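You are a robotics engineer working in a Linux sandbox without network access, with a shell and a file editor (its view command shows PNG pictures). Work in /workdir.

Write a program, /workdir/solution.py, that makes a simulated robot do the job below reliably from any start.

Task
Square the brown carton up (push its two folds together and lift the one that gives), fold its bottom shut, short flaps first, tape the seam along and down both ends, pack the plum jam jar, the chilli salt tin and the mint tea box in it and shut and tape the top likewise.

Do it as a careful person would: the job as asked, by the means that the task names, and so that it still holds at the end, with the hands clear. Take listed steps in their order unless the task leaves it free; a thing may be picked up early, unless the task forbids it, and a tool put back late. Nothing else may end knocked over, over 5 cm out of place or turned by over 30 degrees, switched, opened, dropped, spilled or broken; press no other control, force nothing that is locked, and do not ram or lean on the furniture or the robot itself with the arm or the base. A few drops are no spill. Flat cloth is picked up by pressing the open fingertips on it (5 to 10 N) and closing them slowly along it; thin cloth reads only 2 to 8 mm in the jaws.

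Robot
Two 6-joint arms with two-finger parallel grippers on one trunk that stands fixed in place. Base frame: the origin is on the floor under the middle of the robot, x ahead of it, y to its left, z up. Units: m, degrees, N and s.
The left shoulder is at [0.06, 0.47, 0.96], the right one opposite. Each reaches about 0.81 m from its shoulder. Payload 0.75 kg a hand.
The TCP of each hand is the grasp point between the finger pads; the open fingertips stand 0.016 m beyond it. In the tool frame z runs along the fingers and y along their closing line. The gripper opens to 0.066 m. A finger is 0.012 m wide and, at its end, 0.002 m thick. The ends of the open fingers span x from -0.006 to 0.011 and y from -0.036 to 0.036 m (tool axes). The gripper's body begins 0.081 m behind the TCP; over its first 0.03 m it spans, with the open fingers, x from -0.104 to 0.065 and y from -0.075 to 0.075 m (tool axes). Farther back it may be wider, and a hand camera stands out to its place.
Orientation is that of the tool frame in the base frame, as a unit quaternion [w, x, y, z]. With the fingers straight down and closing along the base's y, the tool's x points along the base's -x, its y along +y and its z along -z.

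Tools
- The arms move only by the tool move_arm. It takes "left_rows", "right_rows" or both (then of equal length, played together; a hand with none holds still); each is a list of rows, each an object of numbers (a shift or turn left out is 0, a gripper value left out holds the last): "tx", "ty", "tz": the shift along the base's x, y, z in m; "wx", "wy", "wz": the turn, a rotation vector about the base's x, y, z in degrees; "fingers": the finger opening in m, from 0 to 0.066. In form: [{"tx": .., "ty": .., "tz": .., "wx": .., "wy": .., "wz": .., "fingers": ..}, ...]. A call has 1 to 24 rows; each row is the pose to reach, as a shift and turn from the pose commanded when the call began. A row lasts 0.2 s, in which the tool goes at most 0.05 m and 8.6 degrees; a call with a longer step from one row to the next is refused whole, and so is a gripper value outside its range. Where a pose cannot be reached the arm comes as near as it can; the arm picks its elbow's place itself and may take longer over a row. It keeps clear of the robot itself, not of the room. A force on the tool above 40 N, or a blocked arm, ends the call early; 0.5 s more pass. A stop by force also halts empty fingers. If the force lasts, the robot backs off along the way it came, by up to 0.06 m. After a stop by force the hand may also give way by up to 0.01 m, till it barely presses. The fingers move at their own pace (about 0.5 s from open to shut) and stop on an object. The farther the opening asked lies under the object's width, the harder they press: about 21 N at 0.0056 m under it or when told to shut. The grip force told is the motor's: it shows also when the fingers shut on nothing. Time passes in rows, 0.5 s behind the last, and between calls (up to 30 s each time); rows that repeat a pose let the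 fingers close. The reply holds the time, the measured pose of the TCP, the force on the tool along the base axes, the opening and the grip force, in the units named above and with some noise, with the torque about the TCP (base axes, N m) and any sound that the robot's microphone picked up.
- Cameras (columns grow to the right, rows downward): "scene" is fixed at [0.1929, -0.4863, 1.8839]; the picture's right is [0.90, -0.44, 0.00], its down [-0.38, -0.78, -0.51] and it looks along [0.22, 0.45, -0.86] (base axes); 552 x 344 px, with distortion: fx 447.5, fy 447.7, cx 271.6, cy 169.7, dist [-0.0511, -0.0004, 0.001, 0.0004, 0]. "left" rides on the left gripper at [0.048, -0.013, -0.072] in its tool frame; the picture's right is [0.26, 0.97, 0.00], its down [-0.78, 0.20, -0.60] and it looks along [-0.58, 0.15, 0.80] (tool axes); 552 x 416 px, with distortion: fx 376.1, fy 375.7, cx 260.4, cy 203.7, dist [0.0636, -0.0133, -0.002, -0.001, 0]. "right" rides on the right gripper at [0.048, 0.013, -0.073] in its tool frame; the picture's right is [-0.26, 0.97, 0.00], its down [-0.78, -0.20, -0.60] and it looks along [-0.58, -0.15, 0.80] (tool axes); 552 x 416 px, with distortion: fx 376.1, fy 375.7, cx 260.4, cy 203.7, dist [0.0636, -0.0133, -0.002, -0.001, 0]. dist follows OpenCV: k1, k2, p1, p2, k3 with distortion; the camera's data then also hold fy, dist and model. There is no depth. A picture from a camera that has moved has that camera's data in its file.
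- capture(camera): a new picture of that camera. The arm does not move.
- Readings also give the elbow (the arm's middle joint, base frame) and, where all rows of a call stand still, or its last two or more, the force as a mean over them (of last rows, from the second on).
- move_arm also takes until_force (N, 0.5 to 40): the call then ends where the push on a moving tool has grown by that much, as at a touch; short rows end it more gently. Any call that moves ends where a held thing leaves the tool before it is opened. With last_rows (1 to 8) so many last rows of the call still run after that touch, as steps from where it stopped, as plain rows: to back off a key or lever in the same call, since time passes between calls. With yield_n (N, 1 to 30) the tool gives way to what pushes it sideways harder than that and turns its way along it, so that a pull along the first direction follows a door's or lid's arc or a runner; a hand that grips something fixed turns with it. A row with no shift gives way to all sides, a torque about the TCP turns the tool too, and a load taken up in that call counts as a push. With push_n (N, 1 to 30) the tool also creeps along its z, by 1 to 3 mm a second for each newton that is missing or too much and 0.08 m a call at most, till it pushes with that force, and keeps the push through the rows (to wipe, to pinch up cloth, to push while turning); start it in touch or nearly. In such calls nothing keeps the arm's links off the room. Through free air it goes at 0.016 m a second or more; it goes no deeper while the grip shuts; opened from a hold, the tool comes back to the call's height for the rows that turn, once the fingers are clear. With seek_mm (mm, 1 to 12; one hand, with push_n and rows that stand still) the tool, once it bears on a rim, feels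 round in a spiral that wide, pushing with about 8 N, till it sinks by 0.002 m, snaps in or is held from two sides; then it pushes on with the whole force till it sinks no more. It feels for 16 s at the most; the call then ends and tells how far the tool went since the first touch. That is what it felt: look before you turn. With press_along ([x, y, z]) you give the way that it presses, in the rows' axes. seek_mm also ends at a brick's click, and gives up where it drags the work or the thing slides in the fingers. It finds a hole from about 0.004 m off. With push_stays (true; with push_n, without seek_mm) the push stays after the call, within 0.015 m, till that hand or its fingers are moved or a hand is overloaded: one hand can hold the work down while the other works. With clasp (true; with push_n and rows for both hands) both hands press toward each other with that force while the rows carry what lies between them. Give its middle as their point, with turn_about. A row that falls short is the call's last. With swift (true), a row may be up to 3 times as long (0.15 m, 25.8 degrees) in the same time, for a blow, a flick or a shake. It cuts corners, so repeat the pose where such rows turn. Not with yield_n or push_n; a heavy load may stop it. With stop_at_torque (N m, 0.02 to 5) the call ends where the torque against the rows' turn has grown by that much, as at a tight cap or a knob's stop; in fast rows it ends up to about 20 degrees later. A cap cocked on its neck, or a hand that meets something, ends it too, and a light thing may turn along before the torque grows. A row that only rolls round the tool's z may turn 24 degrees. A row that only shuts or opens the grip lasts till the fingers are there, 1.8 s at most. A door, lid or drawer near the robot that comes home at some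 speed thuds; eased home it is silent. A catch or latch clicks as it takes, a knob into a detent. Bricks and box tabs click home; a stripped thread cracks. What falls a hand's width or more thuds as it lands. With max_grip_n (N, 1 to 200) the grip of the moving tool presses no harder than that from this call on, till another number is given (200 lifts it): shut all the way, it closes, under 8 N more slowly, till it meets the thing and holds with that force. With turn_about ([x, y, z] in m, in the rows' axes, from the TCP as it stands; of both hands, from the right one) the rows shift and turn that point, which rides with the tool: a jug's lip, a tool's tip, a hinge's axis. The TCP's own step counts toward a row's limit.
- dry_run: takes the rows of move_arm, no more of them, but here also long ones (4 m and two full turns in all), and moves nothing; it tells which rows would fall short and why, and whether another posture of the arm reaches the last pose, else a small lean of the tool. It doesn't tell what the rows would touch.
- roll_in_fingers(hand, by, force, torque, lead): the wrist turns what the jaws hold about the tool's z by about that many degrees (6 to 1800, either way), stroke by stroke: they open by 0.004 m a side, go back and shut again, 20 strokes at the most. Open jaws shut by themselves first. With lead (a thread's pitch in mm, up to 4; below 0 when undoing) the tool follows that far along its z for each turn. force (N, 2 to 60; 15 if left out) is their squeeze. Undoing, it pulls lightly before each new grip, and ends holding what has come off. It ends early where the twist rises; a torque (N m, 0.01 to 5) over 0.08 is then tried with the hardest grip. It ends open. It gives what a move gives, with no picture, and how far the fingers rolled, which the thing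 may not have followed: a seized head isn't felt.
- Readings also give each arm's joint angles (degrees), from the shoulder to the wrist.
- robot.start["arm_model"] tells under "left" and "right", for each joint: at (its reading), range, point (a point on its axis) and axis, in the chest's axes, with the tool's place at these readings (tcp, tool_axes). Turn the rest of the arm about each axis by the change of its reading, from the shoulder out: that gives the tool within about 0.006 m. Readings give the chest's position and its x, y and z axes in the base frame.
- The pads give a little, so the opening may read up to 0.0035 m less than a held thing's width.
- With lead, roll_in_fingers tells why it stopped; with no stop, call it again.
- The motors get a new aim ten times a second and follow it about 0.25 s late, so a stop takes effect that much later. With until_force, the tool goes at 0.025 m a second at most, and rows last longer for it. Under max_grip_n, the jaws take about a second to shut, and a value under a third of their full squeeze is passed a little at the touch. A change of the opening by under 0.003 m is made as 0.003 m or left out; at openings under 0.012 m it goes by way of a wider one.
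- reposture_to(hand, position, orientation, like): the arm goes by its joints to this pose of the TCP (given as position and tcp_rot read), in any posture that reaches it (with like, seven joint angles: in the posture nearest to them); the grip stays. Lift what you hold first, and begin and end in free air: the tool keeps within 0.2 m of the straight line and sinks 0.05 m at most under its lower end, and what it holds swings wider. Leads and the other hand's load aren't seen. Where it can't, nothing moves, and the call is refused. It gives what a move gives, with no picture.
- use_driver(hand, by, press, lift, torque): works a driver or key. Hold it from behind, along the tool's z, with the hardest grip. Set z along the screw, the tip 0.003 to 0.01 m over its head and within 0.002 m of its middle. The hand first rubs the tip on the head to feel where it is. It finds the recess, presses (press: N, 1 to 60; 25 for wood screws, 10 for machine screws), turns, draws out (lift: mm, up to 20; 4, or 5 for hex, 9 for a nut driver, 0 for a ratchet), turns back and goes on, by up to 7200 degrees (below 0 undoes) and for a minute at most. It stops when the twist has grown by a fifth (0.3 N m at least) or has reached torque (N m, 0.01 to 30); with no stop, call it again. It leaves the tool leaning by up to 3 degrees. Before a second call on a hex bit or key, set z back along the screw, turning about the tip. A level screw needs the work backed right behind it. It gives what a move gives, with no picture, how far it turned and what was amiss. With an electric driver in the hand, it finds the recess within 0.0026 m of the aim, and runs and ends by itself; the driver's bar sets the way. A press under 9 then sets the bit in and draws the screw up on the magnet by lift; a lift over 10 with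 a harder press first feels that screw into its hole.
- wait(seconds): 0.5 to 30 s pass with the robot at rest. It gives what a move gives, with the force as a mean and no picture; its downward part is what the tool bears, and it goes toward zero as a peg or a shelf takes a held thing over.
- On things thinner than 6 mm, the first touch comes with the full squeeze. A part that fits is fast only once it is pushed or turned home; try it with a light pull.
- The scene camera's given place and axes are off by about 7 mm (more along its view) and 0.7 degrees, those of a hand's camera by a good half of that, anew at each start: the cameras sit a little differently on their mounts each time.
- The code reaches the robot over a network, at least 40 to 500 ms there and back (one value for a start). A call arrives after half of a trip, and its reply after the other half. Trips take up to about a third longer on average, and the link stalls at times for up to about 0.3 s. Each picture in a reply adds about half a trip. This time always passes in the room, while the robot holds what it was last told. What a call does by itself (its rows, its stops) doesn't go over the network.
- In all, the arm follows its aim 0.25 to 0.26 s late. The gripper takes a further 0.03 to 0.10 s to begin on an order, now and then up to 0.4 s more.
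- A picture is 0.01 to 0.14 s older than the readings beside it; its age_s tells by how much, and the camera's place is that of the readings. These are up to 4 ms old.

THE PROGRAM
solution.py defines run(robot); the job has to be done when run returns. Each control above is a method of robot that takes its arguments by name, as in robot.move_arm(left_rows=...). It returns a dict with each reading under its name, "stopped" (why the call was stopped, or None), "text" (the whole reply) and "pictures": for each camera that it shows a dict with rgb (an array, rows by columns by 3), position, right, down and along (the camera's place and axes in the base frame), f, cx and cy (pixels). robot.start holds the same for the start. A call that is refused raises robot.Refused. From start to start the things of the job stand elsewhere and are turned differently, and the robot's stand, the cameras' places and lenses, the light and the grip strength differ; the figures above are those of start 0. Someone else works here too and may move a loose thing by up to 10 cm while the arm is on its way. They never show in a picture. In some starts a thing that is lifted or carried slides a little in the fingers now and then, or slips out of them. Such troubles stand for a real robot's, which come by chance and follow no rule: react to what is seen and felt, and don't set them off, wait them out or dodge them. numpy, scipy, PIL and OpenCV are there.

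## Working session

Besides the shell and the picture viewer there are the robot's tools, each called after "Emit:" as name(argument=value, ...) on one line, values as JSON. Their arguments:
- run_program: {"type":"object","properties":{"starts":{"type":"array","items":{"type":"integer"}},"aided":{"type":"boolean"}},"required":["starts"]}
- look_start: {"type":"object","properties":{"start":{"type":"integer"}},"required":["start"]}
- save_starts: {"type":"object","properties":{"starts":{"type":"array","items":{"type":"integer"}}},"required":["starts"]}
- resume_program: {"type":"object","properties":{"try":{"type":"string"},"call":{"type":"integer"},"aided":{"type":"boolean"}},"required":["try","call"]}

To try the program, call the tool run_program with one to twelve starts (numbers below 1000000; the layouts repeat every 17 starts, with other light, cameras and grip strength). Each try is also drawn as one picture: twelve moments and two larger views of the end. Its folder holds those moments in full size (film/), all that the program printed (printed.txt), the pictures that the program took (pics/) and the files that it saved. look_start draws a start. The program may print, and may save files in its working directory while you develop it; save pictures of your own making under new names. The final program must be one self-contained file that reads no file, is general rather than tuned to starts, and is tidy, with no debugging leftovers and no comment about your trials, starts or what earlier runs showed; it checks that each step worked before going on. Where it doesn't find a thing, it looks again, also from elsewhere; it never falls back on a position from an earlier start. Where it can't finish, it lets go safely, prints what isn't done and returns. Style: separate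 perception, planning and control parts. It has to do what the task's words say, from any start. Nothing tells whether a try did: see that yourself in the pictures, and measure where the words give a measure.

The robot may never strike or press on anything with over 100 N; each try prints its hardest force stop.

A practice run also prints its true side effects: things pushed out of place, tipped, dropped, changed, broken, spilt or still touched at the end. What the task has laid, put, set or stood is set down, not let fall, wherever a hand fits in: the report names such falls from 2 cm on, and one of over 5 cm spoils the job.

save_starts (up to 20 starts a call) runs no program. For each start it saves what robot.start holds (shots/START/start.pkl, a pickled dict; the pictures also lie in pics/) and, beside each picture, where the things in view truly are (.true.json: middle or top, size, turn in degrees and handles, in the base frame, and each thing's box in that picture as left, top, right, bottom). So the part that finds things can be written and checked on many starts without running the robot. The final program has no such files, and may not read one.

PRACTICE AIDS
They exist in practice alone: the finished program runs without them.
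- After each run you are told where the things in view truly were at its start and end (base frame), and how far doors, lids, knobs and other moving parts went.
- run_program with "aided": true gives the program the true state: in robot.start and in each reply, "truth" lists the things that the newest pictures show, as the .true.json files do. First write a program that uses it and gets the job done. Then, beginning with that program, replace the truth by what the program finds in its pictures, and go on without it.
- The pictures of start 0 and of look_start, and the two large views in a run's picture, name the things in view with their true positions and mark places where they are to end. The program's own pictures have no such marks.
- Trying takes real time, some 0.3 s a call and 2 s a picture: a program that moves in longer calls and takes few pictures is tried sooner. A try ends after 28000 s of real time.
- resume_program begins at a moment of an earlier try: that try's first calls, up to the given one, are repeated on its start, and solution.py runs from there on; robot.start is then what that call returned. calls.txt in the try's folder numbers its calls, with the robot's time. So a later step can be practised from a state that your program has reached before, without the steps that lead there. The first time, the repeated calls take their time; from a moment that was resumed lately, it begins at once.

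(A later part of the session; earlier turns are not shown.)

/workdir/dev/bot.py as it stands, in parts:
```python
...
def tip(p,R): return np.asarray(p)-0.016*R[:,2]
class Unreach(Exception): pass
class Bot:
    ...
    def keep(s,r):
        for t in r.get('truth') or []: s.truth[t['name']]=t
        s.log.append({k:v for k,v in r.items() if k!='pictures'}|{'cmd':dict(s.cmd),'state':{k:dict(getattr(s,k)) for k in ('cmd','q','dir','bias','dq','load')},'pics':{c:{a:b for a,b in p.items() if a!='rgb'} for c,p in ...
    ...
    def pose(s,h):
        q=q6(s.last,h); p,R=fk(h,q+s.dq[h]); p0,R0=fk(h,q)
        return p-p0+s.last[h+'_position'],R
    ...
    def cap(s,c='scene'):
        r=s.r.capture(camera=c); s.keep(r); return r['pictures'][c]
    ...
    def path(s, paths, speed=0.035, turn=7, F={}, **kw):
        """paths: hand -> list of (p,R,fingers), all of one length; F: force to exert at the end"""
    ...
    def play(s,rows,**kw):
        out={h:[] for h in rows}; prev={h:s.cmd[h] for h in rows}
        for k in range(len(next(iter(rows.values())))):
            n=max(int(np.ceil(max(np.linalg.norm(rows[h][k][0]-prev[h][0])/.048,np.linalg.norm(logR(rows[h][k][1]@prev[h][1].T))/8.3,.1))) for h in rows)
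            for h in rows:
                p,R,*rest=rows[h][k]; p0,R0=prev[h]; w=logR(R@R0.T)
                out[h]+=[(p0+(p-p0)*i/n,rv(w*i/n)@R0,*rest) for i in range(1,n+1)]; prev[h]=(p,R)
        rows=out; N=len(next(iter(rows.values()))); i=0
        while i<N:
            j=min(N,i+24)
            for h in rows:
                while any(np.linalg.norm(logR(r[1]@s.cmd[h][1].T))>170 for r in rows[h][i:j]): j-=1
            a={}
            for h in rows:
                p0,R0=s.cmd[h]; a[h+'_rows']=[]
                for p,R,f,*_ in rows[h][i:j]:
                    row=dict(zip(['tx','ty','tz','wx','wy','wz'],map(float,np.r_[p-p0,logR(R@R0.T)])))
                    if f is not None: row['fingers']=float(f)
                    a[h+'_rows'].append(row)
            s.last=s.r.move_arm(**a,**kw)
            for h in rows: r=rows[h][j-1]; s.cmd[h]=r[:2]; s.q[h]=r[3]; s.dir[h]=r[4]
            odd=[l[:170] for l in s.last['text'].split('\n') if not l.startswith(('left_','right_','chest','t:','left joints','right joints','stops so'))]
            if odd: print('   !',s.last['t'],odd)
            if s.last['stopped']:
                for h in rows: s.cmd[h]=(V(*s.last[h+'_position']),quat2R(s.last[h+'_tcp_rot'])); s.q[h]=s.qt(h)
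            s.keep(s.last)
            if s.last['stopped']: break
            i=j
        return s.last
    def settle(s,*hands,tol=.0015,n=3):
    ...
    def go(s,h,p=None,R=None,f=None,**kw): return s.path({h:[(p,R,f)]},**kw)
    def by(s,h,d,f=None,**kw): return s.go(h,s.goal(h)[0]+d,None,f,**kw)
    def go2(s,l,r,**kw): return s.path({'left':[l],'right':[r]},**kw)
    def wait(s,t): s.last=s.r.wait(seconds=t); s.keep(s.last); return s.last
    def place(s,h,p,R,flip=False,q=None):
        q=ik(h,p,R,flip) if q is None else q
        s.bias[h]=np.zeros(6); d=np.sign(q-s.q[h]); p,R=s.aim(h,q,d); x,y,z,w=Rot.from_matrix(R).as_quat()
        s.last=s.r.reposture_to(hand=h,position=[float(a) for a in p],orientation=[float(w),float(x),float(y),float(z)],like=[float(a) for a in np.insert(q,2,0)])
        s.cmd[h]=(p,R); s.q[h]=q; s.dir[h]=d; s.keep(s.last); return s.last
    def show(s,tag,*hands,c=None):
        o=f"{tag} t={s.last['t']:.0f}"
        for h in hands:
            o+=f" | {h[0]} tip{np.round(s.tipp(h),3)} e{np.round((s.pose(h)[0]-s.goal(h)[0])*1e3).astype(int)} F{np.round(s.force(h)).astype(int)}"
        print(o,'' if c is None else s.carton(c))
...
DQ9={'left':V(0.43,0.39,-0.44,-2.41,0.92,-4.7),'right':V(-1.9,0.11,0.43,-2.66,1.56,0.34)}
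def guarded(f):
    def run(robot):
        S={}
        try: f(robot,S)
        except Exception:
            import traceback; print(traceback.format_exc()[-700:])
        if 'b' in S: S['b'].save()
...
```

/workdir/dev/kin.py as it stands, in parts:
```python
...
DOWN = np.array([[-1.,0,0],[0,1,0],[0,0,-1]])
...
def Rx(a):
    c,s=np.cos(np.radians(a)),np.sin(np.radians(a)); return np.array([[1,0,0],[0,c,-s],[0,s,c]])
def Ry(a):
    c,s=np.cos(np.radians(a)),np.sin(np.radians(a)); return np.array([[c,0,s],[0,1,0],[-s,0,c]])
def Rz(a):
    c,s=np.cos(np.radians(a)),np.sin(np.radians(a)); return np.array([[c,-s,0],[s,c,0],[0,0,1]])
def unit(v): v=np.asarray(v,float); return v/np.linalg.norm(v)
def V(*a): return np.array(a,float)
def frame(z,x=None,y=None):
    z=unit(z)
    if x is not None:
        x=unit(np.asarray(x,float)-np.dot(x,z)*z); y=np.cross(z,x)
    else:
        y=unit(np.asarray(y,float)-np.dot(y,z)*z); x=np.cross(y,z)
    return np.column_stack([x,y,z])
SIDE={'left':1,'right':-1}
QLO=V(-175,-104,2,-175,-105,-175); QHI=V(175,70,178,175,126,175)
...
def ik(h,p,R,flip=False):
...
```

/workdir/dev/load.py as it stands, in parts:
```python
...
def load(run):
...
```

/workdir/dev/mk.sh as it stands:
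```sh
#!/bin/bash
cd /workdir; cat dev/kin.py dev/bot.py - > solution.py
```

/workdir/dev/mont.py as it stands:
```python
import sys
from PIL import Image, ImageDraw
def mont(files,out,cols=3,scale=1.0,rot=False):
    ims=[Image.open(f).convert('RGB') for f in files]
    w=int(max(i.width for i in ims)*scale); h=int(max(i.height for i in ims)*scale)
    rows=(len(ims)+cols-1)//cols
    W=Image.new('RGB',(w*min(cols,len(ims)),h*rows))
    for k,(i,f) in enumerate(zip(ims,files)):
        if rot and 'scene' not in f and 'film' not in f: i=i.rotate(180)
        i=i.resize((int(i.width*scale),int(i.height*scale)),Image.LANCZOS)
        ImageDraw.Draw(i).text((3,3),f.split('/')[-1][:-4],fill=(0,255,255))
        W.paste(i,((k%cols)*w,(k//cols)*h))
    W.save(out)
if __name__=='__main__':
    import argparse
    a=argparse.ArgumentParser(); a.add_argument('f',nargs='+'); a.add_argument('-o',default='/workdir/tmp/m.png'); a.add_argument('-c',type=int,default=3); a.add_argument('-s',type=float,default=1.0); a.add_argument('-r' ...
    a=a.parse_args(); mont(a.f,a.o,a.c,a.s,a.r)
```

View /workdir/tmp/m.png

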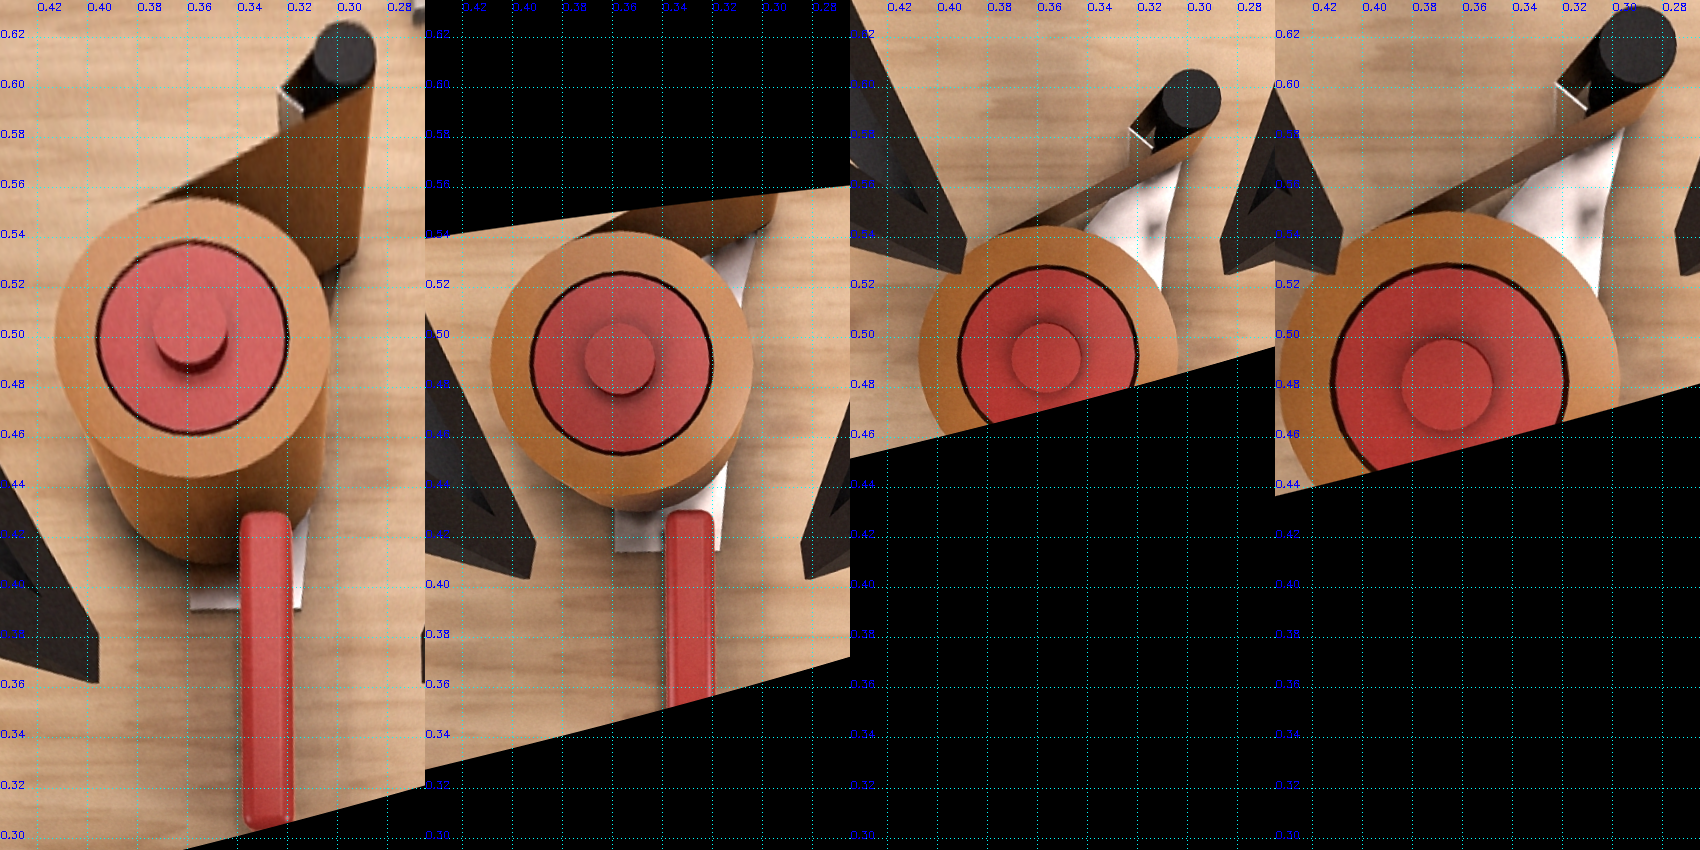

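```bash
cd /workdir; dev/mk.sh <<'EOF'
@guarded
def run(robot,S):
    b=S['b']=Bot(robot,DQ9); L,R='left','right'
    b.go(L,V(.36,.33,.95),DOWN,.045)
    def gun():
        g=b.truth['red tape gun']; return g['centre'],g['yaw'],g['tilt']
    for dx,tilt in ((.054,0),(.048,-22),(.04,-35)):
        hp=V(*b.truth['red tape gun']['handles'][0]); Rr=Ry(tilt)@DOWN; p=V(hp[0]+dx,hp[1],.747+.016*np.cos(np.radians(tilt))+.011*abs(np.sin(np.radians(tilt))))
        b.go(L,p-.06*Rr[:,2],Rr,.045); b.settle(L)
        b.go(L,p,Rr,.045,speed=.012); b.settle(L); b.cap(L); b.show('at',L); print(gun())
        b.go(L,None,None,0.); b.wait(.5); print(b.last['left_gripper_width'],b.last['left_grip_force'])
        b.load[L]=(3,V(-.05,0,0))
        b.by(L,V(0,0,.04),speed=.005); b.show('up',L); b.cap(L); print(gun(),b.last['left_ft_torque'])
        b.wait(3); b.cap(L); print(gun())
        b.by(L,V(0,0,-.04),speed=.005); b.load[L]=(0,V(0,0,0)); b.go(L,None,None,.045); b.go(L,p-.06*Rr[:,2],Rr,.045); b.cap(L); print(gun())
EOF
```

```text
(no output)
```

Emit:
run_program(starts=[9], aided=true)

```text
start 9: the program ran to its end; ended at 78 s after 50 calls; force stops 0; side effects: none; picture: runs/015_start9/film.png
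truly, at the start (base frame, m): brown carton middle [0.415, 0.07, 0.742], turned -90.0 degrees; plum jam jar middle [0.583, -0.303, 0.775], turned 97.0 degrees; brown carton inside top [0.372, 0.07, 0.818], turned -90.0 degrees; chilli salt tin middle [0.494, -0.313, 0.77], turned 97.0 degrees; mint tea box middle [0.404, -0.324, 0.777], turned 97.0 degrees; brown carton left bottom flap middle [0.332, 0.1, 0.748], turned to 0.0 degrees (shut 90.0, open 0.0); brown carton front bottom flap middle [0.328, 0.07, 0.742], turned to 0.0 degrees (shut 90.0, open 0.0); brown carton left wall middle [0.415, 0.1, 0.748], turned to 2.0 degrees (shut 90.0, open 0.0); pantry tray middle [0.494, -0.313, 0.746], turned 97.0 degrees; brown carton right wall middle [0.414, -0.11, 0.744], turned to 2.0 degrees (shut 90.0, open 0.0); brown carton left top flap middle [0.497, 0.1, 0.748], turned to 0.0 degrees (shut 90.0, open 0.0); brown carton front top flap middle [0.501, 0.07, 0.742], turned to 0.0 degrees (shut 90.0, open 0.0); brown carton back wall middle [0.414, -0.08, 0.751], turned to 178.0 degrees (shut 90.0, open 0.0); brown carton back bottom flap middle [0.328, -0.08, 0.751], turned to 0.0 degrees (shut 90.0, open 0.0); brown carton back top flap middle [0.501, -0.08, 0.751], turned to 0.0 degrees (shut 90.0, open 0.0); red tape gun middle [0.456, 0.35, 0.769], turned 0.0 degrees
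truly, at the end (base frame, m): plum jam jar middle [0.583, -0.303, 0.775], turned 97.0 degrees; brown carton inside top [0.372, 0.07, 0.818], turned -90.0 degrees; chilli salt tin middle [0.494, -0.313, 0.77], turned 97.0 degrees; mint tea box middle [0.404, -0.324, 0.777], turned 97.0 degrees; red tape gun middle [0.461, 0.343, 0.769], turned -1.0 degrees; brown carton left bottom flap middle [0.332, 0.1, 0.748], turned to 0.0 degrees (shut 90.0, open 0.0); brown carton left wall middle [0.415, 0.1, 0.748], turned to 2.0 degrees (shut 90.0, open 0.0); brown carton left top flap middle [0.497, 0.1, 0.748], turned to 0.0 degrees (shut 90.0, open 0.0); brown carton front bottom flap middle [0.328, 0.07, 0.742], turned to 0.0 degrees (shut 90.0, open 0.0); pantry tray middle [0.494, -0.313, 0.746], turned 97.0 degrees; brown carton right wall middle [0.414, -0.11, 0.744], turned to 2.0 degrees (shut 90.0, open 0.0); brown carton front top flap middle [0.501, 0.07, 0.742], turned to 0.0 degrees (shut 90.0, open 0.0); brown carton back wall middle [0.414, -0.08, 0.751], turned to 178.0 degrees (shut 90.0, open 0.0); brown carton back bottom flap middle [0.328, -0.08, 0.751], turned to 0.0 degrees (shut 90.0, open 0.0); brown carton back top flap middle [0.501, -0.08, 0.751], turned to 0.0 degrees (shut 90.0, open 0.0); tea towel middle [0.534, -0.551, 0.752], its own corners [[0.391, -0.412, 0.741], [0.41, -0.655, 0.741], [0.662, -0.678, 0.741], [0.659, -0.445, 0.741]], 48% lying open
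truly, parts that move: brown carton left bottom flap turns from 90 (shut) to 0 (open) degrees: 0 at the start, 0 to 0 on the way, 0 at the end; brown carton front bottom flap turns from 90 (shut) to 0 (open) degrees: 0 at the start, 0 to 0 on the way, 0 at the end; brown carton left wall turns from 90 (shut) to 0 (open) degrees: 2 at the start, 2 to 2 on the way, 2 at the end; brown carton right wall turns from 90 (shut) to 0 (open) degrees: 2 at the start, 2 to 2 on the way, 2 at the end; brown carton left top flap turns from 90 (shut) to 0 (open) degrees: 0 at the start, 0 to 0 on the way, 0 at the end; brown carton front top flap turns from 90 (shut) to 0 (open) degrees: 0 at the start, 0 to 0 on the way, 0 at the end; brown carton back wall turns from 90 (shut) to 0 (open) degrees: 178 at the start, 178 to 178 on the way, 178 at the end; brown carton back bottom flap turns from 90 (shut) to 0 (open) degrees: 0 at the start, 0 to 0 on the way, 0 at the end
at t=7 | l tip[0.416 0.334 0.747] e[0 1 0] F[1 0 1] 
([0.456, 0.35, 0.769], 0.0, 0)
0.022 20.7
up t=13 | l tip[0.416 0.335 0.785] e[ 0  2 -2] F[-1  0 -6] 
([0.458, 0.349, 0.799], 0.0, 12) [-0.09, 0.14, -0.05]
([0.46, 0.349, 0.801], 0.0, 13)
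([0.458, 0.348, 0.769], 0.0, 0)
at t=33 | l tip[0.42  0.33  0.752] e[ 1 -1  1] F[ 2 -1 -1] 
([0.458, 0.348, 0.769], 0.0, 0)
0.022 20.9
up t=39 | l tip[0.42  0.332 0.79 ] e[ 1  1 -1] F[ 0  1 -6] 
([0.461, 0.347, 0.799], 0.0, 12) [-0.15, 0.15, 0.01]
([0.462, 0.347, 0.8], 0.0, 12)
([0.459, 0.347, 0.769], 0.0, 0)
at t=60 | l tip[0.415 0.331 0.754] e[0 1 1] F[ 2 -1 -2] 
([0.459, 0.347, 0.769], 0.0, 0)
0.022 21.2
up t=66 | l tip[0.414 0.329 0.792] e[-1 -1 -1] F[ 2 -2 -8] 
([0.46, 0.344, 0.802], 0.0, 5) [-0.08, 0.27, 0.05]
([0.459, 0.344, 0.803], 0.0, 5)
([0.461, 0.343, 0.769], -1.0, 0)
```

```bash
cd /workdir; python3 dev/mont.py -r $(ls runs/015_start9/pics/*left.png | sed -n '2p;4p;6p;8p;10p;12p') -c 3 -s 0.8
```

```text
(no output)
```

View /workdir/tmp/m.png

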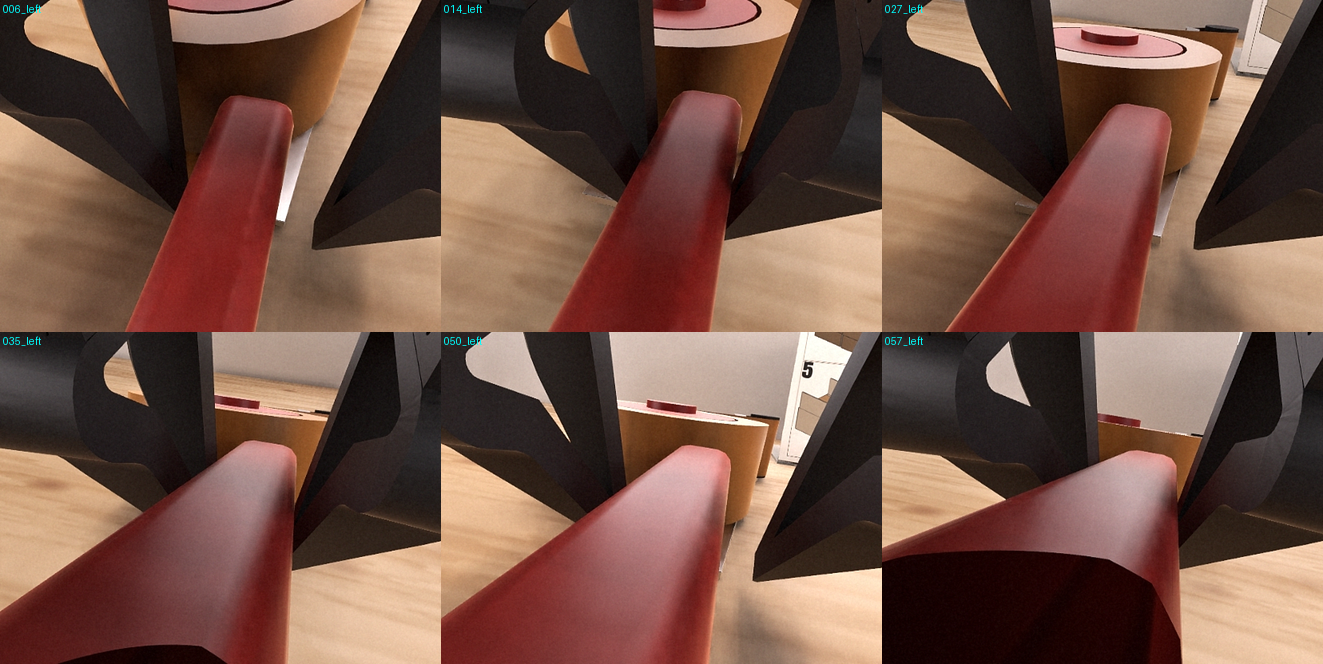

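```bash
cd /workdir; cat > dev/gunreach.py <<'E'
exec(open('/workdir/dev/kin.py').read())
np.set_printoptions(precision=0,suppress=True,linewidth=200)
Z=V(0,0,1)
def gunR(s,lam):
    c,n=np.cos(np.radians(lam)),np.sin(np.radians(lam)); x=-Z*c-s*n; y=-s*c+Z*n
    return np.column_stack([x,y,np.cross(x,y)])
def tool(roller,G,rel=40):
    return roller+G@V(-.19,.0335,0),G@Ry(-rel)@DOWN
for top in (.84,.915):
  for C in ((.36,.03),(.42,.03),(.42,-.05),(.42,.1)):
    for psi in range(-180,180,30):
        s=V(np.cos(np.radians(psi)),np.sin(np.radians(psi)),0); c=V(*C,top)
        W=[(-.13,-.05,-10),(-.117,.012,0),(0,.012,0),(.105,.012,45),(.117,-.05,45),(.13,-.05,0)]
        for flip in (False,True):
            Q=[ik('left',*tool(c+s*a+Z*z,gunR(s,l)),flip) for a,z,l in W]
            if any(q is None for q in Q): continue
            Q=np.array(Q)
            if (Q<QLO+3).any() or (Q>QHI-3).any() or np.abs(np.diff(Q,axis=0)).max()>100: continue
            print(top,C,psi,flip,Q.min(0),Q.max(0))
E
python3 dev/gunreach.py
```

```text
(no output)
```

```bash
cd /workdir; cat >> dev/gunreach.py <<'E'
for psi in (-90,0,45,90):
    s=V(np.cos(np.radians(psi)),np.sin(np.radians(psi)),0); c=V(.4,.03,.84)
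    print(psi,gunR(s,0).round(2).tolist(),tool(c,gunR(s,0))[1][:,2].round(2).tolist())
    for a,z,l in W: print('  ',ik('left',*tool(c+s*a+Z*z,gunR(s,l)),False),ik('left',*tool(c+s*a+Z*z,gunR(s,l)),True))
E
python3 dev/gunreach.py
```

```text
-90 [[-0.0, -0.0, 1.0], [0.0, 1.0, 0.0], [-1.0, 0.0, 0.0]] [-0.77, -0.0, -0.64]
   [ 24.  42.  57.  30. 123.  26.] [  24.   42.   57. -150. -123. -154.]
   None None
   None None
   None None
   None None
   None None
0 [[-0.0, -1.0, 0.0], [-0.0, 0.0, 1.0], [-1.0, 0.0, -0.0]] [0.0, -0.77, -0.64]
   [ 67.  -0. 123.  57.  14. 101.] [  67.   -0.  123. -123.  -14.  -79.]
   [ 57.  -0. 108.  45.  37. 118.] [  57.   -0.  108. -135.  -37.  -62.]
   [ 43.  13.  90.  48.  49. 110.] [  43.   13.   90. -132.  -49.  -70.]
   None None
   None None
   [ 33.  37.  64.  49.  58. 104.] [  33.   37.   64. -131.  -58.  -76.]
45 [[-0.0, -0.71, -0.71], [-0.0, -0.71, 0.71], [-1.0, 0.0, 0.0]] [0.54, -0.54, -0.64]
   [  81.   31.   76.  -51.   44. -120.] [ 81.  31.  76. 129. -44.  60.]
   [  74.   20.   79.  -35.   40. -132.] [ 74.  20.  79. 145. -40.  48.]
   [  60.   12.   92.  -23.   29. -150.] [ 60.  12.  92. 157. -29.  30.]
   [ 14.  25.  85.  71.  56. 135.] [  14.   25.   85. -109.  -56.  -45.]
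   [ 13.  31.  88.  76.  55. 125.] [  13.   31.   88. -104.  -55.  -55.]
   [ 41.  14. 102.  11.  15. 167.] [  41.   14.  102. -169.  -15.  -13.]
90 [[-0.0, -0.0, -1.0], [-0.0, -1.0, 0.0], [-1.0, 0.0, 0.0]] [0.77, -0.0, -0.64]
   None None
   None None
   [  68.   32.   61.  -49.   72. -102.] [ 68.  32.  61. 131. -72.  78.]
   [  36.  -15.  138. -145.    7.   20.] [  36.  -15.  138.   35.   -7. -160.]
   [  33.   -6.  145. -174.   22.   48.] [  33.   -6.  145.    6.  -22. -132.]
   [ 61.  12. 104. -58.  52. -86.] [ 61.  12. 104. 122. -52.  94.]
```

```bash
cd /workdir; cat >> dev/bot.py <<'EOF'
Z=V(0,0,1); L,R='left','right'
def gunR(s,lam):
    c,n=np.cos(np.radians(lam)),np.sin(np.radians(lam)); x=-Z*c-s*n; y=-s*c+Z*n
    return np.column_stack([x,y,np.cross(x,y)])
def view(h,target,direction,dist,up=Z):
    """tool pose whose camera looks at target along direction, between the open fingers"""
    a=unit(V(-.62,.13*SIDE[h],.78)); c=V(.048,-.013*SIDE[h],-.072)
    R=frame(direction,x=up)@frame(a,x=V(1,0,0)).T
    return np.asarray(target)-dist*unit(direction)-R@c,R
def news(b):
    print('   ',[ (n,{k:v for k,v in t.items() if k not in('name','box')}) for n,t in {t['name']:t for t in b.log[-1].get('truth') or []}.items() if 'tape' in n])
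EOF
dev/mk.sh <<'EOF'
@guarded
def run(robot,S):
    b=S['b']=Bot(robot,DQ9)
    b.go(L,V(.36,.33,.95),DOWN,.045)
    hp=V(*b.truth['red tape gun']['handles'][0]); Rr=Ry(-36)@DOWN; p=V(hp[0]+.04,hp[1],.7665)
    b.go(L,p-.06*Rr[:,2],Rr,.045); b.settle(L)
    b.go(L,p,Rr,.045,speed=.012); b.settle(L)
    b.go(L,None,None,0.); b.wait(.5)
    b.load[L]=(4,V(-.05,0,.03))
    b.by(L,V(0,0,.04),speed=.008); b.by(L,V(0,0,.2)); b.wait(1); b.cap(L); b.show('up',L); g=b.truth['red tape gun']; print(g)
    G=Rz(g['yaw'])@Ry(g['tilt']); o=V(*g['centre'])+G@V(.1415,-.0505,0); p,Rr=b.pose(L)
    inp,inR=G.T@(p-o),G.T@Rr; print(inp,inR)
    def T(o,G): return (o+G@inp,G@inR,0.)
    s=V(1,0,0); G=gunR(s,0)
    b.path({L:[(V(.36,.25,1.02),Rz(45)@Ry(10)@Rr,0),T(V(.32,.1,.82),G)]},turn=5); b.settle(L); b.show('upright',L)
    b.place(R,*view(R,V(.38,.1,.78),V(0,1,-.35),.3,V(0,0,-1))) if 0 else b.place(R,*view(R,V(.38,.1,.78),V(.3,1,-.75),.28,V(0,0,-1)))
    b.cap(R); news(b); b.cap()
    b.go(L,*T(V(.32,.1,.78),G),speed=.01); b.wait(.5); b.show('above',L)
    b.go(L,*T(V(.32,.1,.762),G),speed=.004,F={L:V(0,0,-6)}); b.wait(.5); b.show('press',L); b.cap(R); news(b)
    for x in (.36,.42):
        b.go(L,*T(V(x,.1,.762),G),speed=.006,F={L:V(0,0,-6)}); b.show('draw',L,c=0); b.cap(R); news(b)
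    b.go(L,*T(V(.43,.1,.80),G),speed=.006); b.show('lift',L,c=0); b.cap(R); news(b); b.cap()
EOF
```

```text
(no output)
```

Emit:
run_program(starts=[9], aided=true)

```text
start 9: the program ran to its end; ended at 52 s after 32 calls; force stops 0; side effects: tape gun is still touched; picture: runs/016_start9/film.png
truly, at the start (base frame, m): brown carton middle [0.415, 0.07, 0.742], turned -90.0 degrees; plum jam jar middle [0.583, -0.303, 0.775], turned 97.0 degrees; brown carton inside top [0.372, 0.07, 0.818], turned -90.0 degrees; chilli salt tin middle [0.494, -0.313, 0.77], turned 97.0 degrees; mint tea box middle [0.404, -0.324, 0.777], turned 97.0 degrees; brown carton left bottom flap middle [0.332, 0.1, 0.748], turned to 0.0 degrees (shut 90.0, open 0.0); brown carton front bottom flap middle [0.328, 0.07, 0.742], turned to 0.0 degrees (shut 90.0, open 0.0); brown carton left wall middle [0.415, 0.1, 0.748], turned to 2.0 degrees (shut 90.0, open 0.0); pantry tray middle [0.494, -0.313, 0.746], turned 97.0 degrees; brown carton right wall middle [0.414, -0.11, 0.744], turned to 2.0 degrees (shut 90.0, open 0.0); brown carton left top flap middle [0.497, 0.1, 0.748], turned to 0.0 degrees (shut 90.0, open 0.0); brown carton front top flap middle [0.501, 0.07, 0.742], turned to 0.0 degrees (shut 90.0, open 0.0); brown carton back wall middle [0.414, -0.08, 0.751], turned to 178.0 degrees (shut 90.0, open 0.0); brown carton back bottom flap middle [0.328, -0.08, 0.751], turned to 0.0 degrees (shut 90.0, open 0.0); brown carton back top flap middle [0.501, -0.08, 0.751], turned to 0.0 degrees (shut 90.0, open 0.0); red tape gun middle [0.456, 0.35, 0.769], turned 0.0 degrees
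truly, at the end (base frame, m): plum jam jar middle [0.583, -0.303, 0.775], turned 97.0 degrees; brown carton inside top [0.372, 0.07, 0.818], turned -90.0 degrees; chilli salt tin middle [0.494, -0.313, 0.77], turned 97.0 degrees; mint tea box middle [0.404, -0.324, 0.777], turned 97.0 degrees; red tape gun middle [0.372, 0.097, 0.94], turned 71.0 degrees; brown carton back bottom flap middle [0.328, -0.08, 0.751], turned to 0.0 degrees (shut 90.0, open 0.0); brown carton back wall middle [0.414, -0.08, 0.751], turned to 178.0 degrees (shut 90.0, open 0.0); brown carton front bottom flap middle [0.328, 0.07, 0.742], turned to 0.0 degrees (shut 90.0, open 0.0); brown carton left bottom flap middle [0.332, 0.1, 0.748], turned to 0.3 degrees (shut 90.0, open 0.0); brown carton left wall middle [0.415, 0.1, 0.748], turned to 2.0 degrees (shut 90.0, open 0.0); brown carton back top flap middle [0.501, -0.08, 0.751], turned to 0.0 degrees (shut 90.0, open 0.0); brown carton front top flap middle [0.501, 0.07, 0.742], turned to 0.0 degrees (shut 90.0, open 0.0); brown carton left top flap middle [0.497, 0.1, 0.748], turned to 0.0 degrees (shut 90.0, open 0.0); pantry tray middle [0.494, -0.313, 0.746], turned 97.0 degrees; leaflet middle [0.805, 0.05, 0.873], turned -90.0 degrees
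truly, parts that move: brown carton left bottom flap turns from 90 (shut) to 0 (open) degrees: 0 at the start, 0 to 0.5 on the way, 0.3 at the end; brown carton front bottom flap turns from 90 (shut) to 0 (open) degrees: 0 at the start, 0 to 0 on the way, 0 at the end; brown carton left wall turns from 90 (shut) to 0 (open) degrees: 2 at the start, 2 to 2 on the way, 2 at the end; brown carton right wall turns from 90 (shut) to 0 (open) degrees: 2 at the start, 2 to 2 on the way, 2 at the end; brown carton left top flap turns from 90 (shut) to 0 (open) degrees: 0 at the start, 0 to 0 on the way, 0 at the end; brown carton front top flap turns from 90 (shut) to 0 (open) degrees: 0 at the start, 0 to 0 on the way, 0 at the end; brown carton back wall turns from 90 (shut) to 0 (open) degrees: 178 at the start, 178 to 178 on the way, 178 at the end; brown carton back bottom flap turns from 90 (shut) to 0 (open) degrees: 0 at the start, 0 to 0 on the way, 0 at the end
up t=20 | l tip[0.411 0.334 0.994] e[0 1 1] F[ 1  0 -7] 
{'name': 'red tape gun', 'centre': [0.454, 0.347, 1.005], 'size': [0.307, 0.125, 0.058], 'yaw': 0.0, 'tilt': 4, 'foot_top_z': [0.967, 1.044], 'handles': [[0.36, 0.331, 1.011]]}
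[-0.1937  0.0371 -0.0015] [[-0.7678  0.0054  0.6407]
 [ 0.0053  1.     -0.0021]
 [-0.6407  0.0017 -0.7678]]
upright t=31 | l tip[0.282 0.086 1.004] e[-1  0  1] F[ 1  0 -5] 
    [('red tape gun', {'centre': [0.265, 0.098, 0.962], 'size': [0.307, 0.125, 0.058], 'yaw': 54.0, 'tilt': 89, 'foot_top_z': [0.808, 1.116], 'handles': [[0.281, 0.097, 1.056]]})]
above t=37 | l tip[0.28  0.085 0.962] e[-2 -1 -2] F[ 0  0 -4] 
press t=41 | l tip[0.28  0.086 0.945] e[-3  0 -1] F[0 0 6] 
    [('red tape gun', {'centre': [0.263, 0.099, 0.903], 'size': [0.307, 0.125, 0.058], 'yaw': 49.0, 'tilt': 89, 'foot_top_z': [0.747, 1.058], 'handles': [[0.278, 0.096, 0.996]]})]
draw t=44 | l tip[0.318 0.086 0.944] e[-5 -1 -1] F[-3  3  5] CNone yaw None tilt None wall [2.0]
    [('red tape gun', {'centre': [0.302, 0.099, 0.903], 'size': [0.307, 0.125, 0.058], 'yaw': 48.0, 'tilt': 88, 'foot_top_z': [0.746, 1.059], 'handles': [[0.316, 0.095, 0.997]]})]
draw t=47 | l tip[0.378 0.085 0.945] e[-5 -1 -1] F[-3  3  3] CNone yaw None tilt None wall [2.0]
    [('red tape gun', {'centre': [0.361, 0.098, 0.903], 'size': [0.307, 0.125, 0.058], 'yaw': 63.0, 'tilt': 88, 'foot_top_z': [0.748, 1.059], 'handles': [[0.377, 0.094, 0.997]]})]
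lift t=50 | l tip[0.389 0.084 0.981] e[-4 -2 -3] F[ 0  1 -7] CNone yaw None tilt None wall [2.0]
    [('red tape gun', {'centre': [0.371, 0.097, 0.94], 'size': [0.307, 0.125, 0.058], 'yaw': 73.0, 'tilt': 88, 'foot_top_z': [0.785, 1.094], 'handles': [[0.388, 0.094, 1.033]]})]
```

```bash
cd /workdir; python3 dev/mont.py -r $(ls runs/016_start9/pics/*right.png | tail -n +2) $(ls runs/016_start9/pics/*scene.png | tail -n 1) -c 3 -s 1
```

```text
(no output)
```

View /workdir/tmp/m.png

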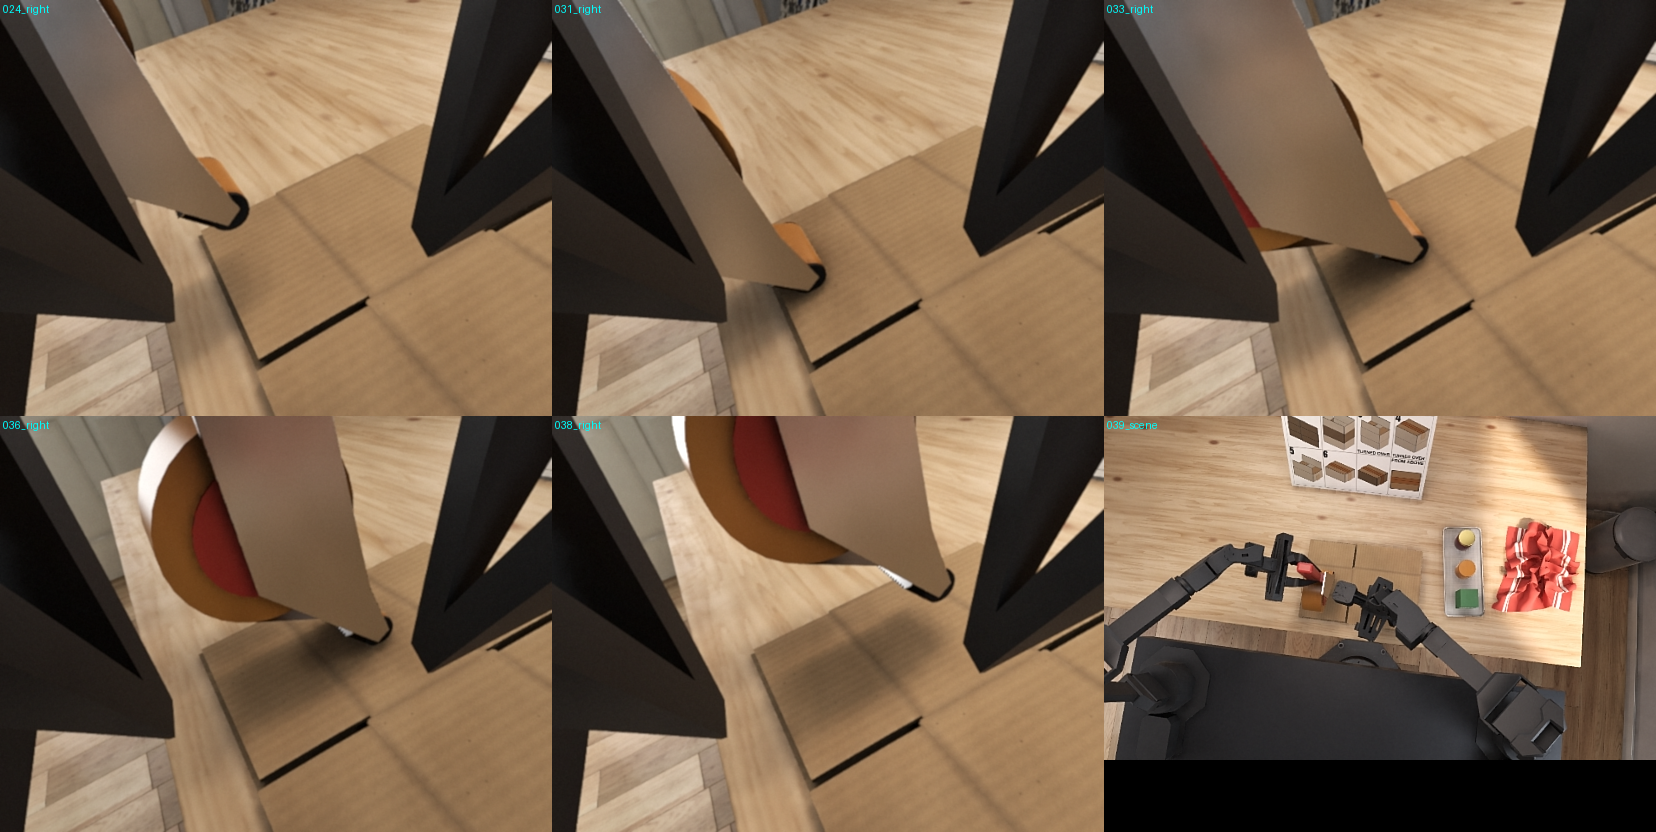

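```bash
cd /workdir; tail -5 runs/016_start9/calls.txt | cut -c1-150; cat >> dev/bot.py <<'EOF'
INP=V(-.1937,.035,-.001); INR=Ry(-40)@DOWN
def GT(o,G): return (o+G@INP,G@INR,0.)
def gunpath(b,pts,s,n=1,**kw):
    return b.path({L:[GT(o,gunR(s,l)) for o,l in pts]},**kw)
EOF
dev/mk.sh <<'EOF'
@guarded
def run(robot,S):
    b=S['b']=Bot(robot,DQ9,'016_start9'); s=V(1,0,0)
    b.go(R,*view(R,V(.37,.1,.77),V(.45,1,-.75),.26,V(0,0,-1)))
    l0=0
    for lam in (25,50,-20,-36):
        gunpath(b,[(V(.38,.1,.79),l) for l in np.linspace(l0,lam,6)],s); l0=lam
        gunpath(b,[(V(.38,.1,.770),lam)],s,speed=.006)
        gunpath(b,[(V(.38,.1,.761),lam)],s,speed=.004,F={L:V(0,0,-8)}); b.wait(1); b.show('press',L)
        gunpath(b,[(V(.44,.1,.761),lam)],s,speed=.006,F={L:V(0,0,-8)}); b.show('draw',L); b.cap(R); print(b.truth['red tape gun']['tilt'],b.truth['red tape gun']['foot_top_z'])
        gunpath(b,[(V(.45,.1,.79),lam)],s,speed=.006); b.show('lift',L); b.cap(R)
EOF
```

```text
28 47.3 s move_arm
29 47.7 s capture
30 50.3 s move_arm
31 50.7 s capture
32 51.4 s capture
```

Emit:
resume_program(try="016_start9", call=30, aided=true)

```text
start 9: the program ran to its end; ended at 74 s after 13 calls; force stops 0; side effects: tape gun is still touched; picture: runs/017_start9/film.png
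truly, at the start (base frame, m): brown carton middle [0.415, 0.07, 0.742], turned -90.0 degrees; plum jam jar middle [0.583, -0.303, 0.775], turned 97.0 degrees; brown carton inside top [0.372, 0.07, 0.818], turned -90.0 degrees; chilli salt tin middle [0.494, -0.313, 0.77], turned 97.0 degrees; mint tea box middle [0.404, -0.324, 0.777], turned 97.0 degrees; brown carton left bottom flap middle [0.332, 0.1, 0.748], turned to 0.0 degrees (shut 90.0, open 0.0); brown carton front bottom flap middle [0.328, 0.07, 0.742], turned to 0.0 degrees (shut 90.0, open 0.0); brown carton left wall middle [0.415, 0.1, 0.748], turned to 2.0 degrees (shut 90.0, open 0.0); pantry tray middle [0.494, -0.313, 0.746], turned 97.0 degrees; brown carton right wall middle [0.414, -0.11, 0.744], turned to 2.0 degrees (shut 90.0, open 0.0); brown carton left top flap middle [0.497, 0.1, 0.748], turned to 0.0 degrees (shut 90.0, open 0.0); brown carton front top flap middle [0.501, 0.07, 0.742], turned to 0.0 degrees (shut 90.0, open 0.0); brown carton back wall middle [0.414, -0.08, 0.751], turned to 178.0 degrees (shut 90.0, open 0.0); brown carton back bottom flap middle [0.328, -0.08, 0.751], turned to 0.0 degrees (shut 90.0, open 0.0); brown carton back top flap middle [0.501, -0.08, 0.751], turned to 0.0 degrees (shut 90.0, open 0.0); red tape gun middle [0.456, 0.35, 0.769], turned 0.0 degrees
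truly, at the end (base frame, m): brown carton middle [0.415, 0.07, 0.742], turned -90.0 degrees; plum jam jar middle [0.583, -0.303, 0.775], turned 97.0 degrees; brown carton inside top [0.372, 0.07, 0.818], turned -90.0 degrees; chilli salt tin middle [0.494, -0.313, 0.77], turned 97.0 degrees; mint tea box middle [0.404, -0.324, 0.777], turned 97.0 degrees; red tape gun middle [0.453, 0.102, 0.888], turned 174.0 degrees; brown carton back bottom flap middle [0.328, -0.08, 0.751], turned to 0.0 degrees (shut 90.0, open 0.0); brown carton front bottom flap middle [0.328, 0.07, 0.742], turned to 0.0 degrees (shut 90.0, open 0.0); brown carton left top flap middle [0.497, 0.1, 0.748], turned to 0.0 degrees (shut 90.0, open 0.0); brown carton front top flap middle [0.501, 0.07, 0.742], turned to 0.0 degrees (shut 90.0, open 0.0); brown carton left bottom flap middle [0.332, 0.1, 0.748], turned to 0.3 degrees (shut 90.0, open 0.0); brown carton back wall middle [0.414, -0.08, 0.751], turned to 178.0 degrees (shut 90.0, open 0.0); brown carton left wall middle [0.415, 0.1, 0.748], turned to 2.0 degrees (shut 90.0, open 0.0); brown carton back top flap middle [0.501, -0.08, 0.751], turned to 0.0 degrees (shut 90.0, open 0.0); leaflet middle [0.805, 0.05, 0.873], turned -90.0 degrees; pantry tray middle [0.494, -0.313, 0.746], turned 97.0 degrees
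truly, parts that move: brown carton left bottom flap turns from 90 (shut) to 0 (open) degrees: 0 at the start, 0 to 0.5 on the way, 0.3 at the end; brown carton front bottom flap turns from 90 (shut) to 0 (open) degrees: 0 at the start, 0 to 0 on the way, 0 at the end; brown carton left wall turns from 90 (shut) to 0 (open) degrees: 2 at the start, 2 to 2 on the way, 2 at the end; brown carton right wall turns from 90 (shut) to 0 (open) degrees: 2 at the start, 2 to 2 on the way, 2 at the end; brown carton left top flap turns from 90 (shut) to 0 (open) degrees: 0 at the start, 0 to 0 on the way, 0 at the end; brown carton front top flap turns from 90 (shut) to 0 (open) degrees: 0 at the start, 0 to 0 on the way, 0 at the end; brown carton back wall turns from 90 (shut) to 0 (open) degrees: 178 at the start, 178 to 178 on the way, 178 at the end; brown carton back bottom flap turns from 90 (shut) to 0 (open) degrees: 0 at the start, 0 to 0 on the way, 0 at the end
press t=59 | l tip[0.424 0.088 0.941] e[-1  1 -1] F[0 0 8] 
draw t=62 | l tip[0.48  0.086 0.938] e[-6 -1 -3] F[-6  2  4] 
86 [0.745, 1.078]
lift t=65 | l tip[0.491 0.083 0.974] e[-4 -4  3] F[-6  2 -4] 
press t=73 | l tip[0.495 0.089 0.898] e[-3  2 -8] F[0 0 4] 
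0,-8)}); b.show('draw',L); b.cap(R); print(b.truth['red tape gun']['tilt'],b.truth['red tape gun']['foot_top_z'])
    ~~~~~~~^^^^^^^^^^^^^^^^^^^^^^^^^^^^^^^^^^^^^^^^^^^^^^^^^^^^^^^
  File "solution.py", line 194, in gunpath
    return b.path({L:[GT(o,gunR(s,l)) for o,l in pts]},**kw)
           ~~~~~~^^^^^^^^^^^^^^^^^^^^^^^^^^^^^^^^^^^^^^^^^^^
  File "solution.py", line 107, in path
    if q is None or (q-s.dq[h]<QLO).any() or (q-s.dq[h]>QHI).any(): raise Unreach(f'{h} {p0+d*i/n} {q}')
                                                                    ^^^^^^^^^^^^^^^^^^^^^^^^^^^^^^^^^^^^
<run_path>.Unreach: left [0.5239 0.099  0.9123] [ 21.1956  70.8608  20.4466  64.9389  99.9421 141.2424]
```

```bash
cd /workdir; python3 dev/mont.py -r $(ls runs/017_start9/pics/*right.png | tail -n 2) -c 2 -s 1.5
```

```text
(no output)
```

View /workdir/tmp/m.png

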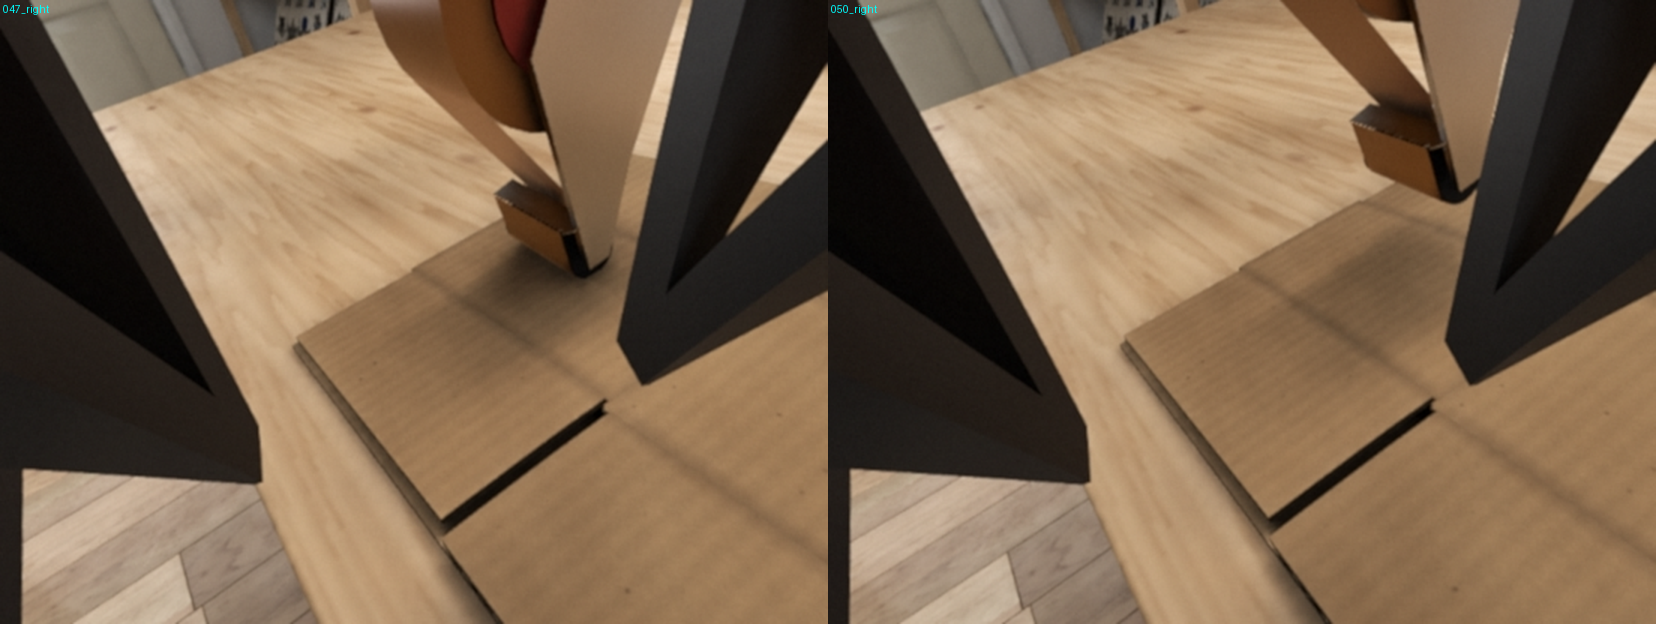

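```bash
cd /workdir; python3 - <<'E'
s=open('dev/bot.py').read()
s=s.replace("""            if odd: print('   !',s.last['t'],odd)
""","""            if odd: print('   !',s.last['t'],odd)
            if 'out of reach' in s.last['text']: s.keep(s.last); raise Unreach('arm')
""")
s=s.replace("import traceback; print(traceback.format_exc()[-700:])","import traceback; T=traceback.format_exc().split('\\n'); print([l.strip()[-30:] for l in T if 'File' in l],T[-2])")
open('dev/bot.py','w').write(s)
E
dev/mk.sh <<'EOF'
@guarded
def run(robot,S):
    b=S['b']=Bot(robot,DQ9)
    X=.4145; yr=-.187; xe=X+.1195
    RL=Ry(20)@frame([0,0,-1],x=[0,1,0]); RR=Rx(30)@DOWN
    b.place(L,V(.53,.12,.86),RL); b.place(R,V(X+.02,-.2,.87),RR)
    b.go2((tip(V(xe+.012,.09,.765),RL),RL,0),(tip(V(X+.025,yr-.01,.765),RR),RR,0)); b.settle(L,R); b.show('settled',L,R)
    b.go2((tip(V(xe+.012,.09,.7465),RL),RL,0),(tip(V(X+.025,yr-.01,.739),RR),RR,0),speed=.006); b.show('low',L,R)
    b.by(L,V(-.014,0,0),speed=.004); b.show('in',L,c=0)
    b.by(L,V(0,0,-.004),F={L:V(0,0,-14)}); b.show('pin',L,c=1); b.cap(L)
    b.by(R,V(0,.012,0),speed=.004); b.show('under',R,c=0)
    y0=yr+.002
    def arc(a):
        Rr=Rx(30+min(a,25))@DOWN
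        return (tip(V(X+.025,y0+.003+.15*(1-np.cos(np.radians(a))),.741+.15*np.sin(np.radians(a))),Rr),Rr,0)
    a=0
    for top in (10,20,30,45,30,15,0):
        b.path({R:[arc(k) for k in np.linspace(a,top,6)[1:]]},speed=.008); a=top; b.cap(); b.show('a%d'%a,R,c=1)
EOF
```

```text
(no output)
```

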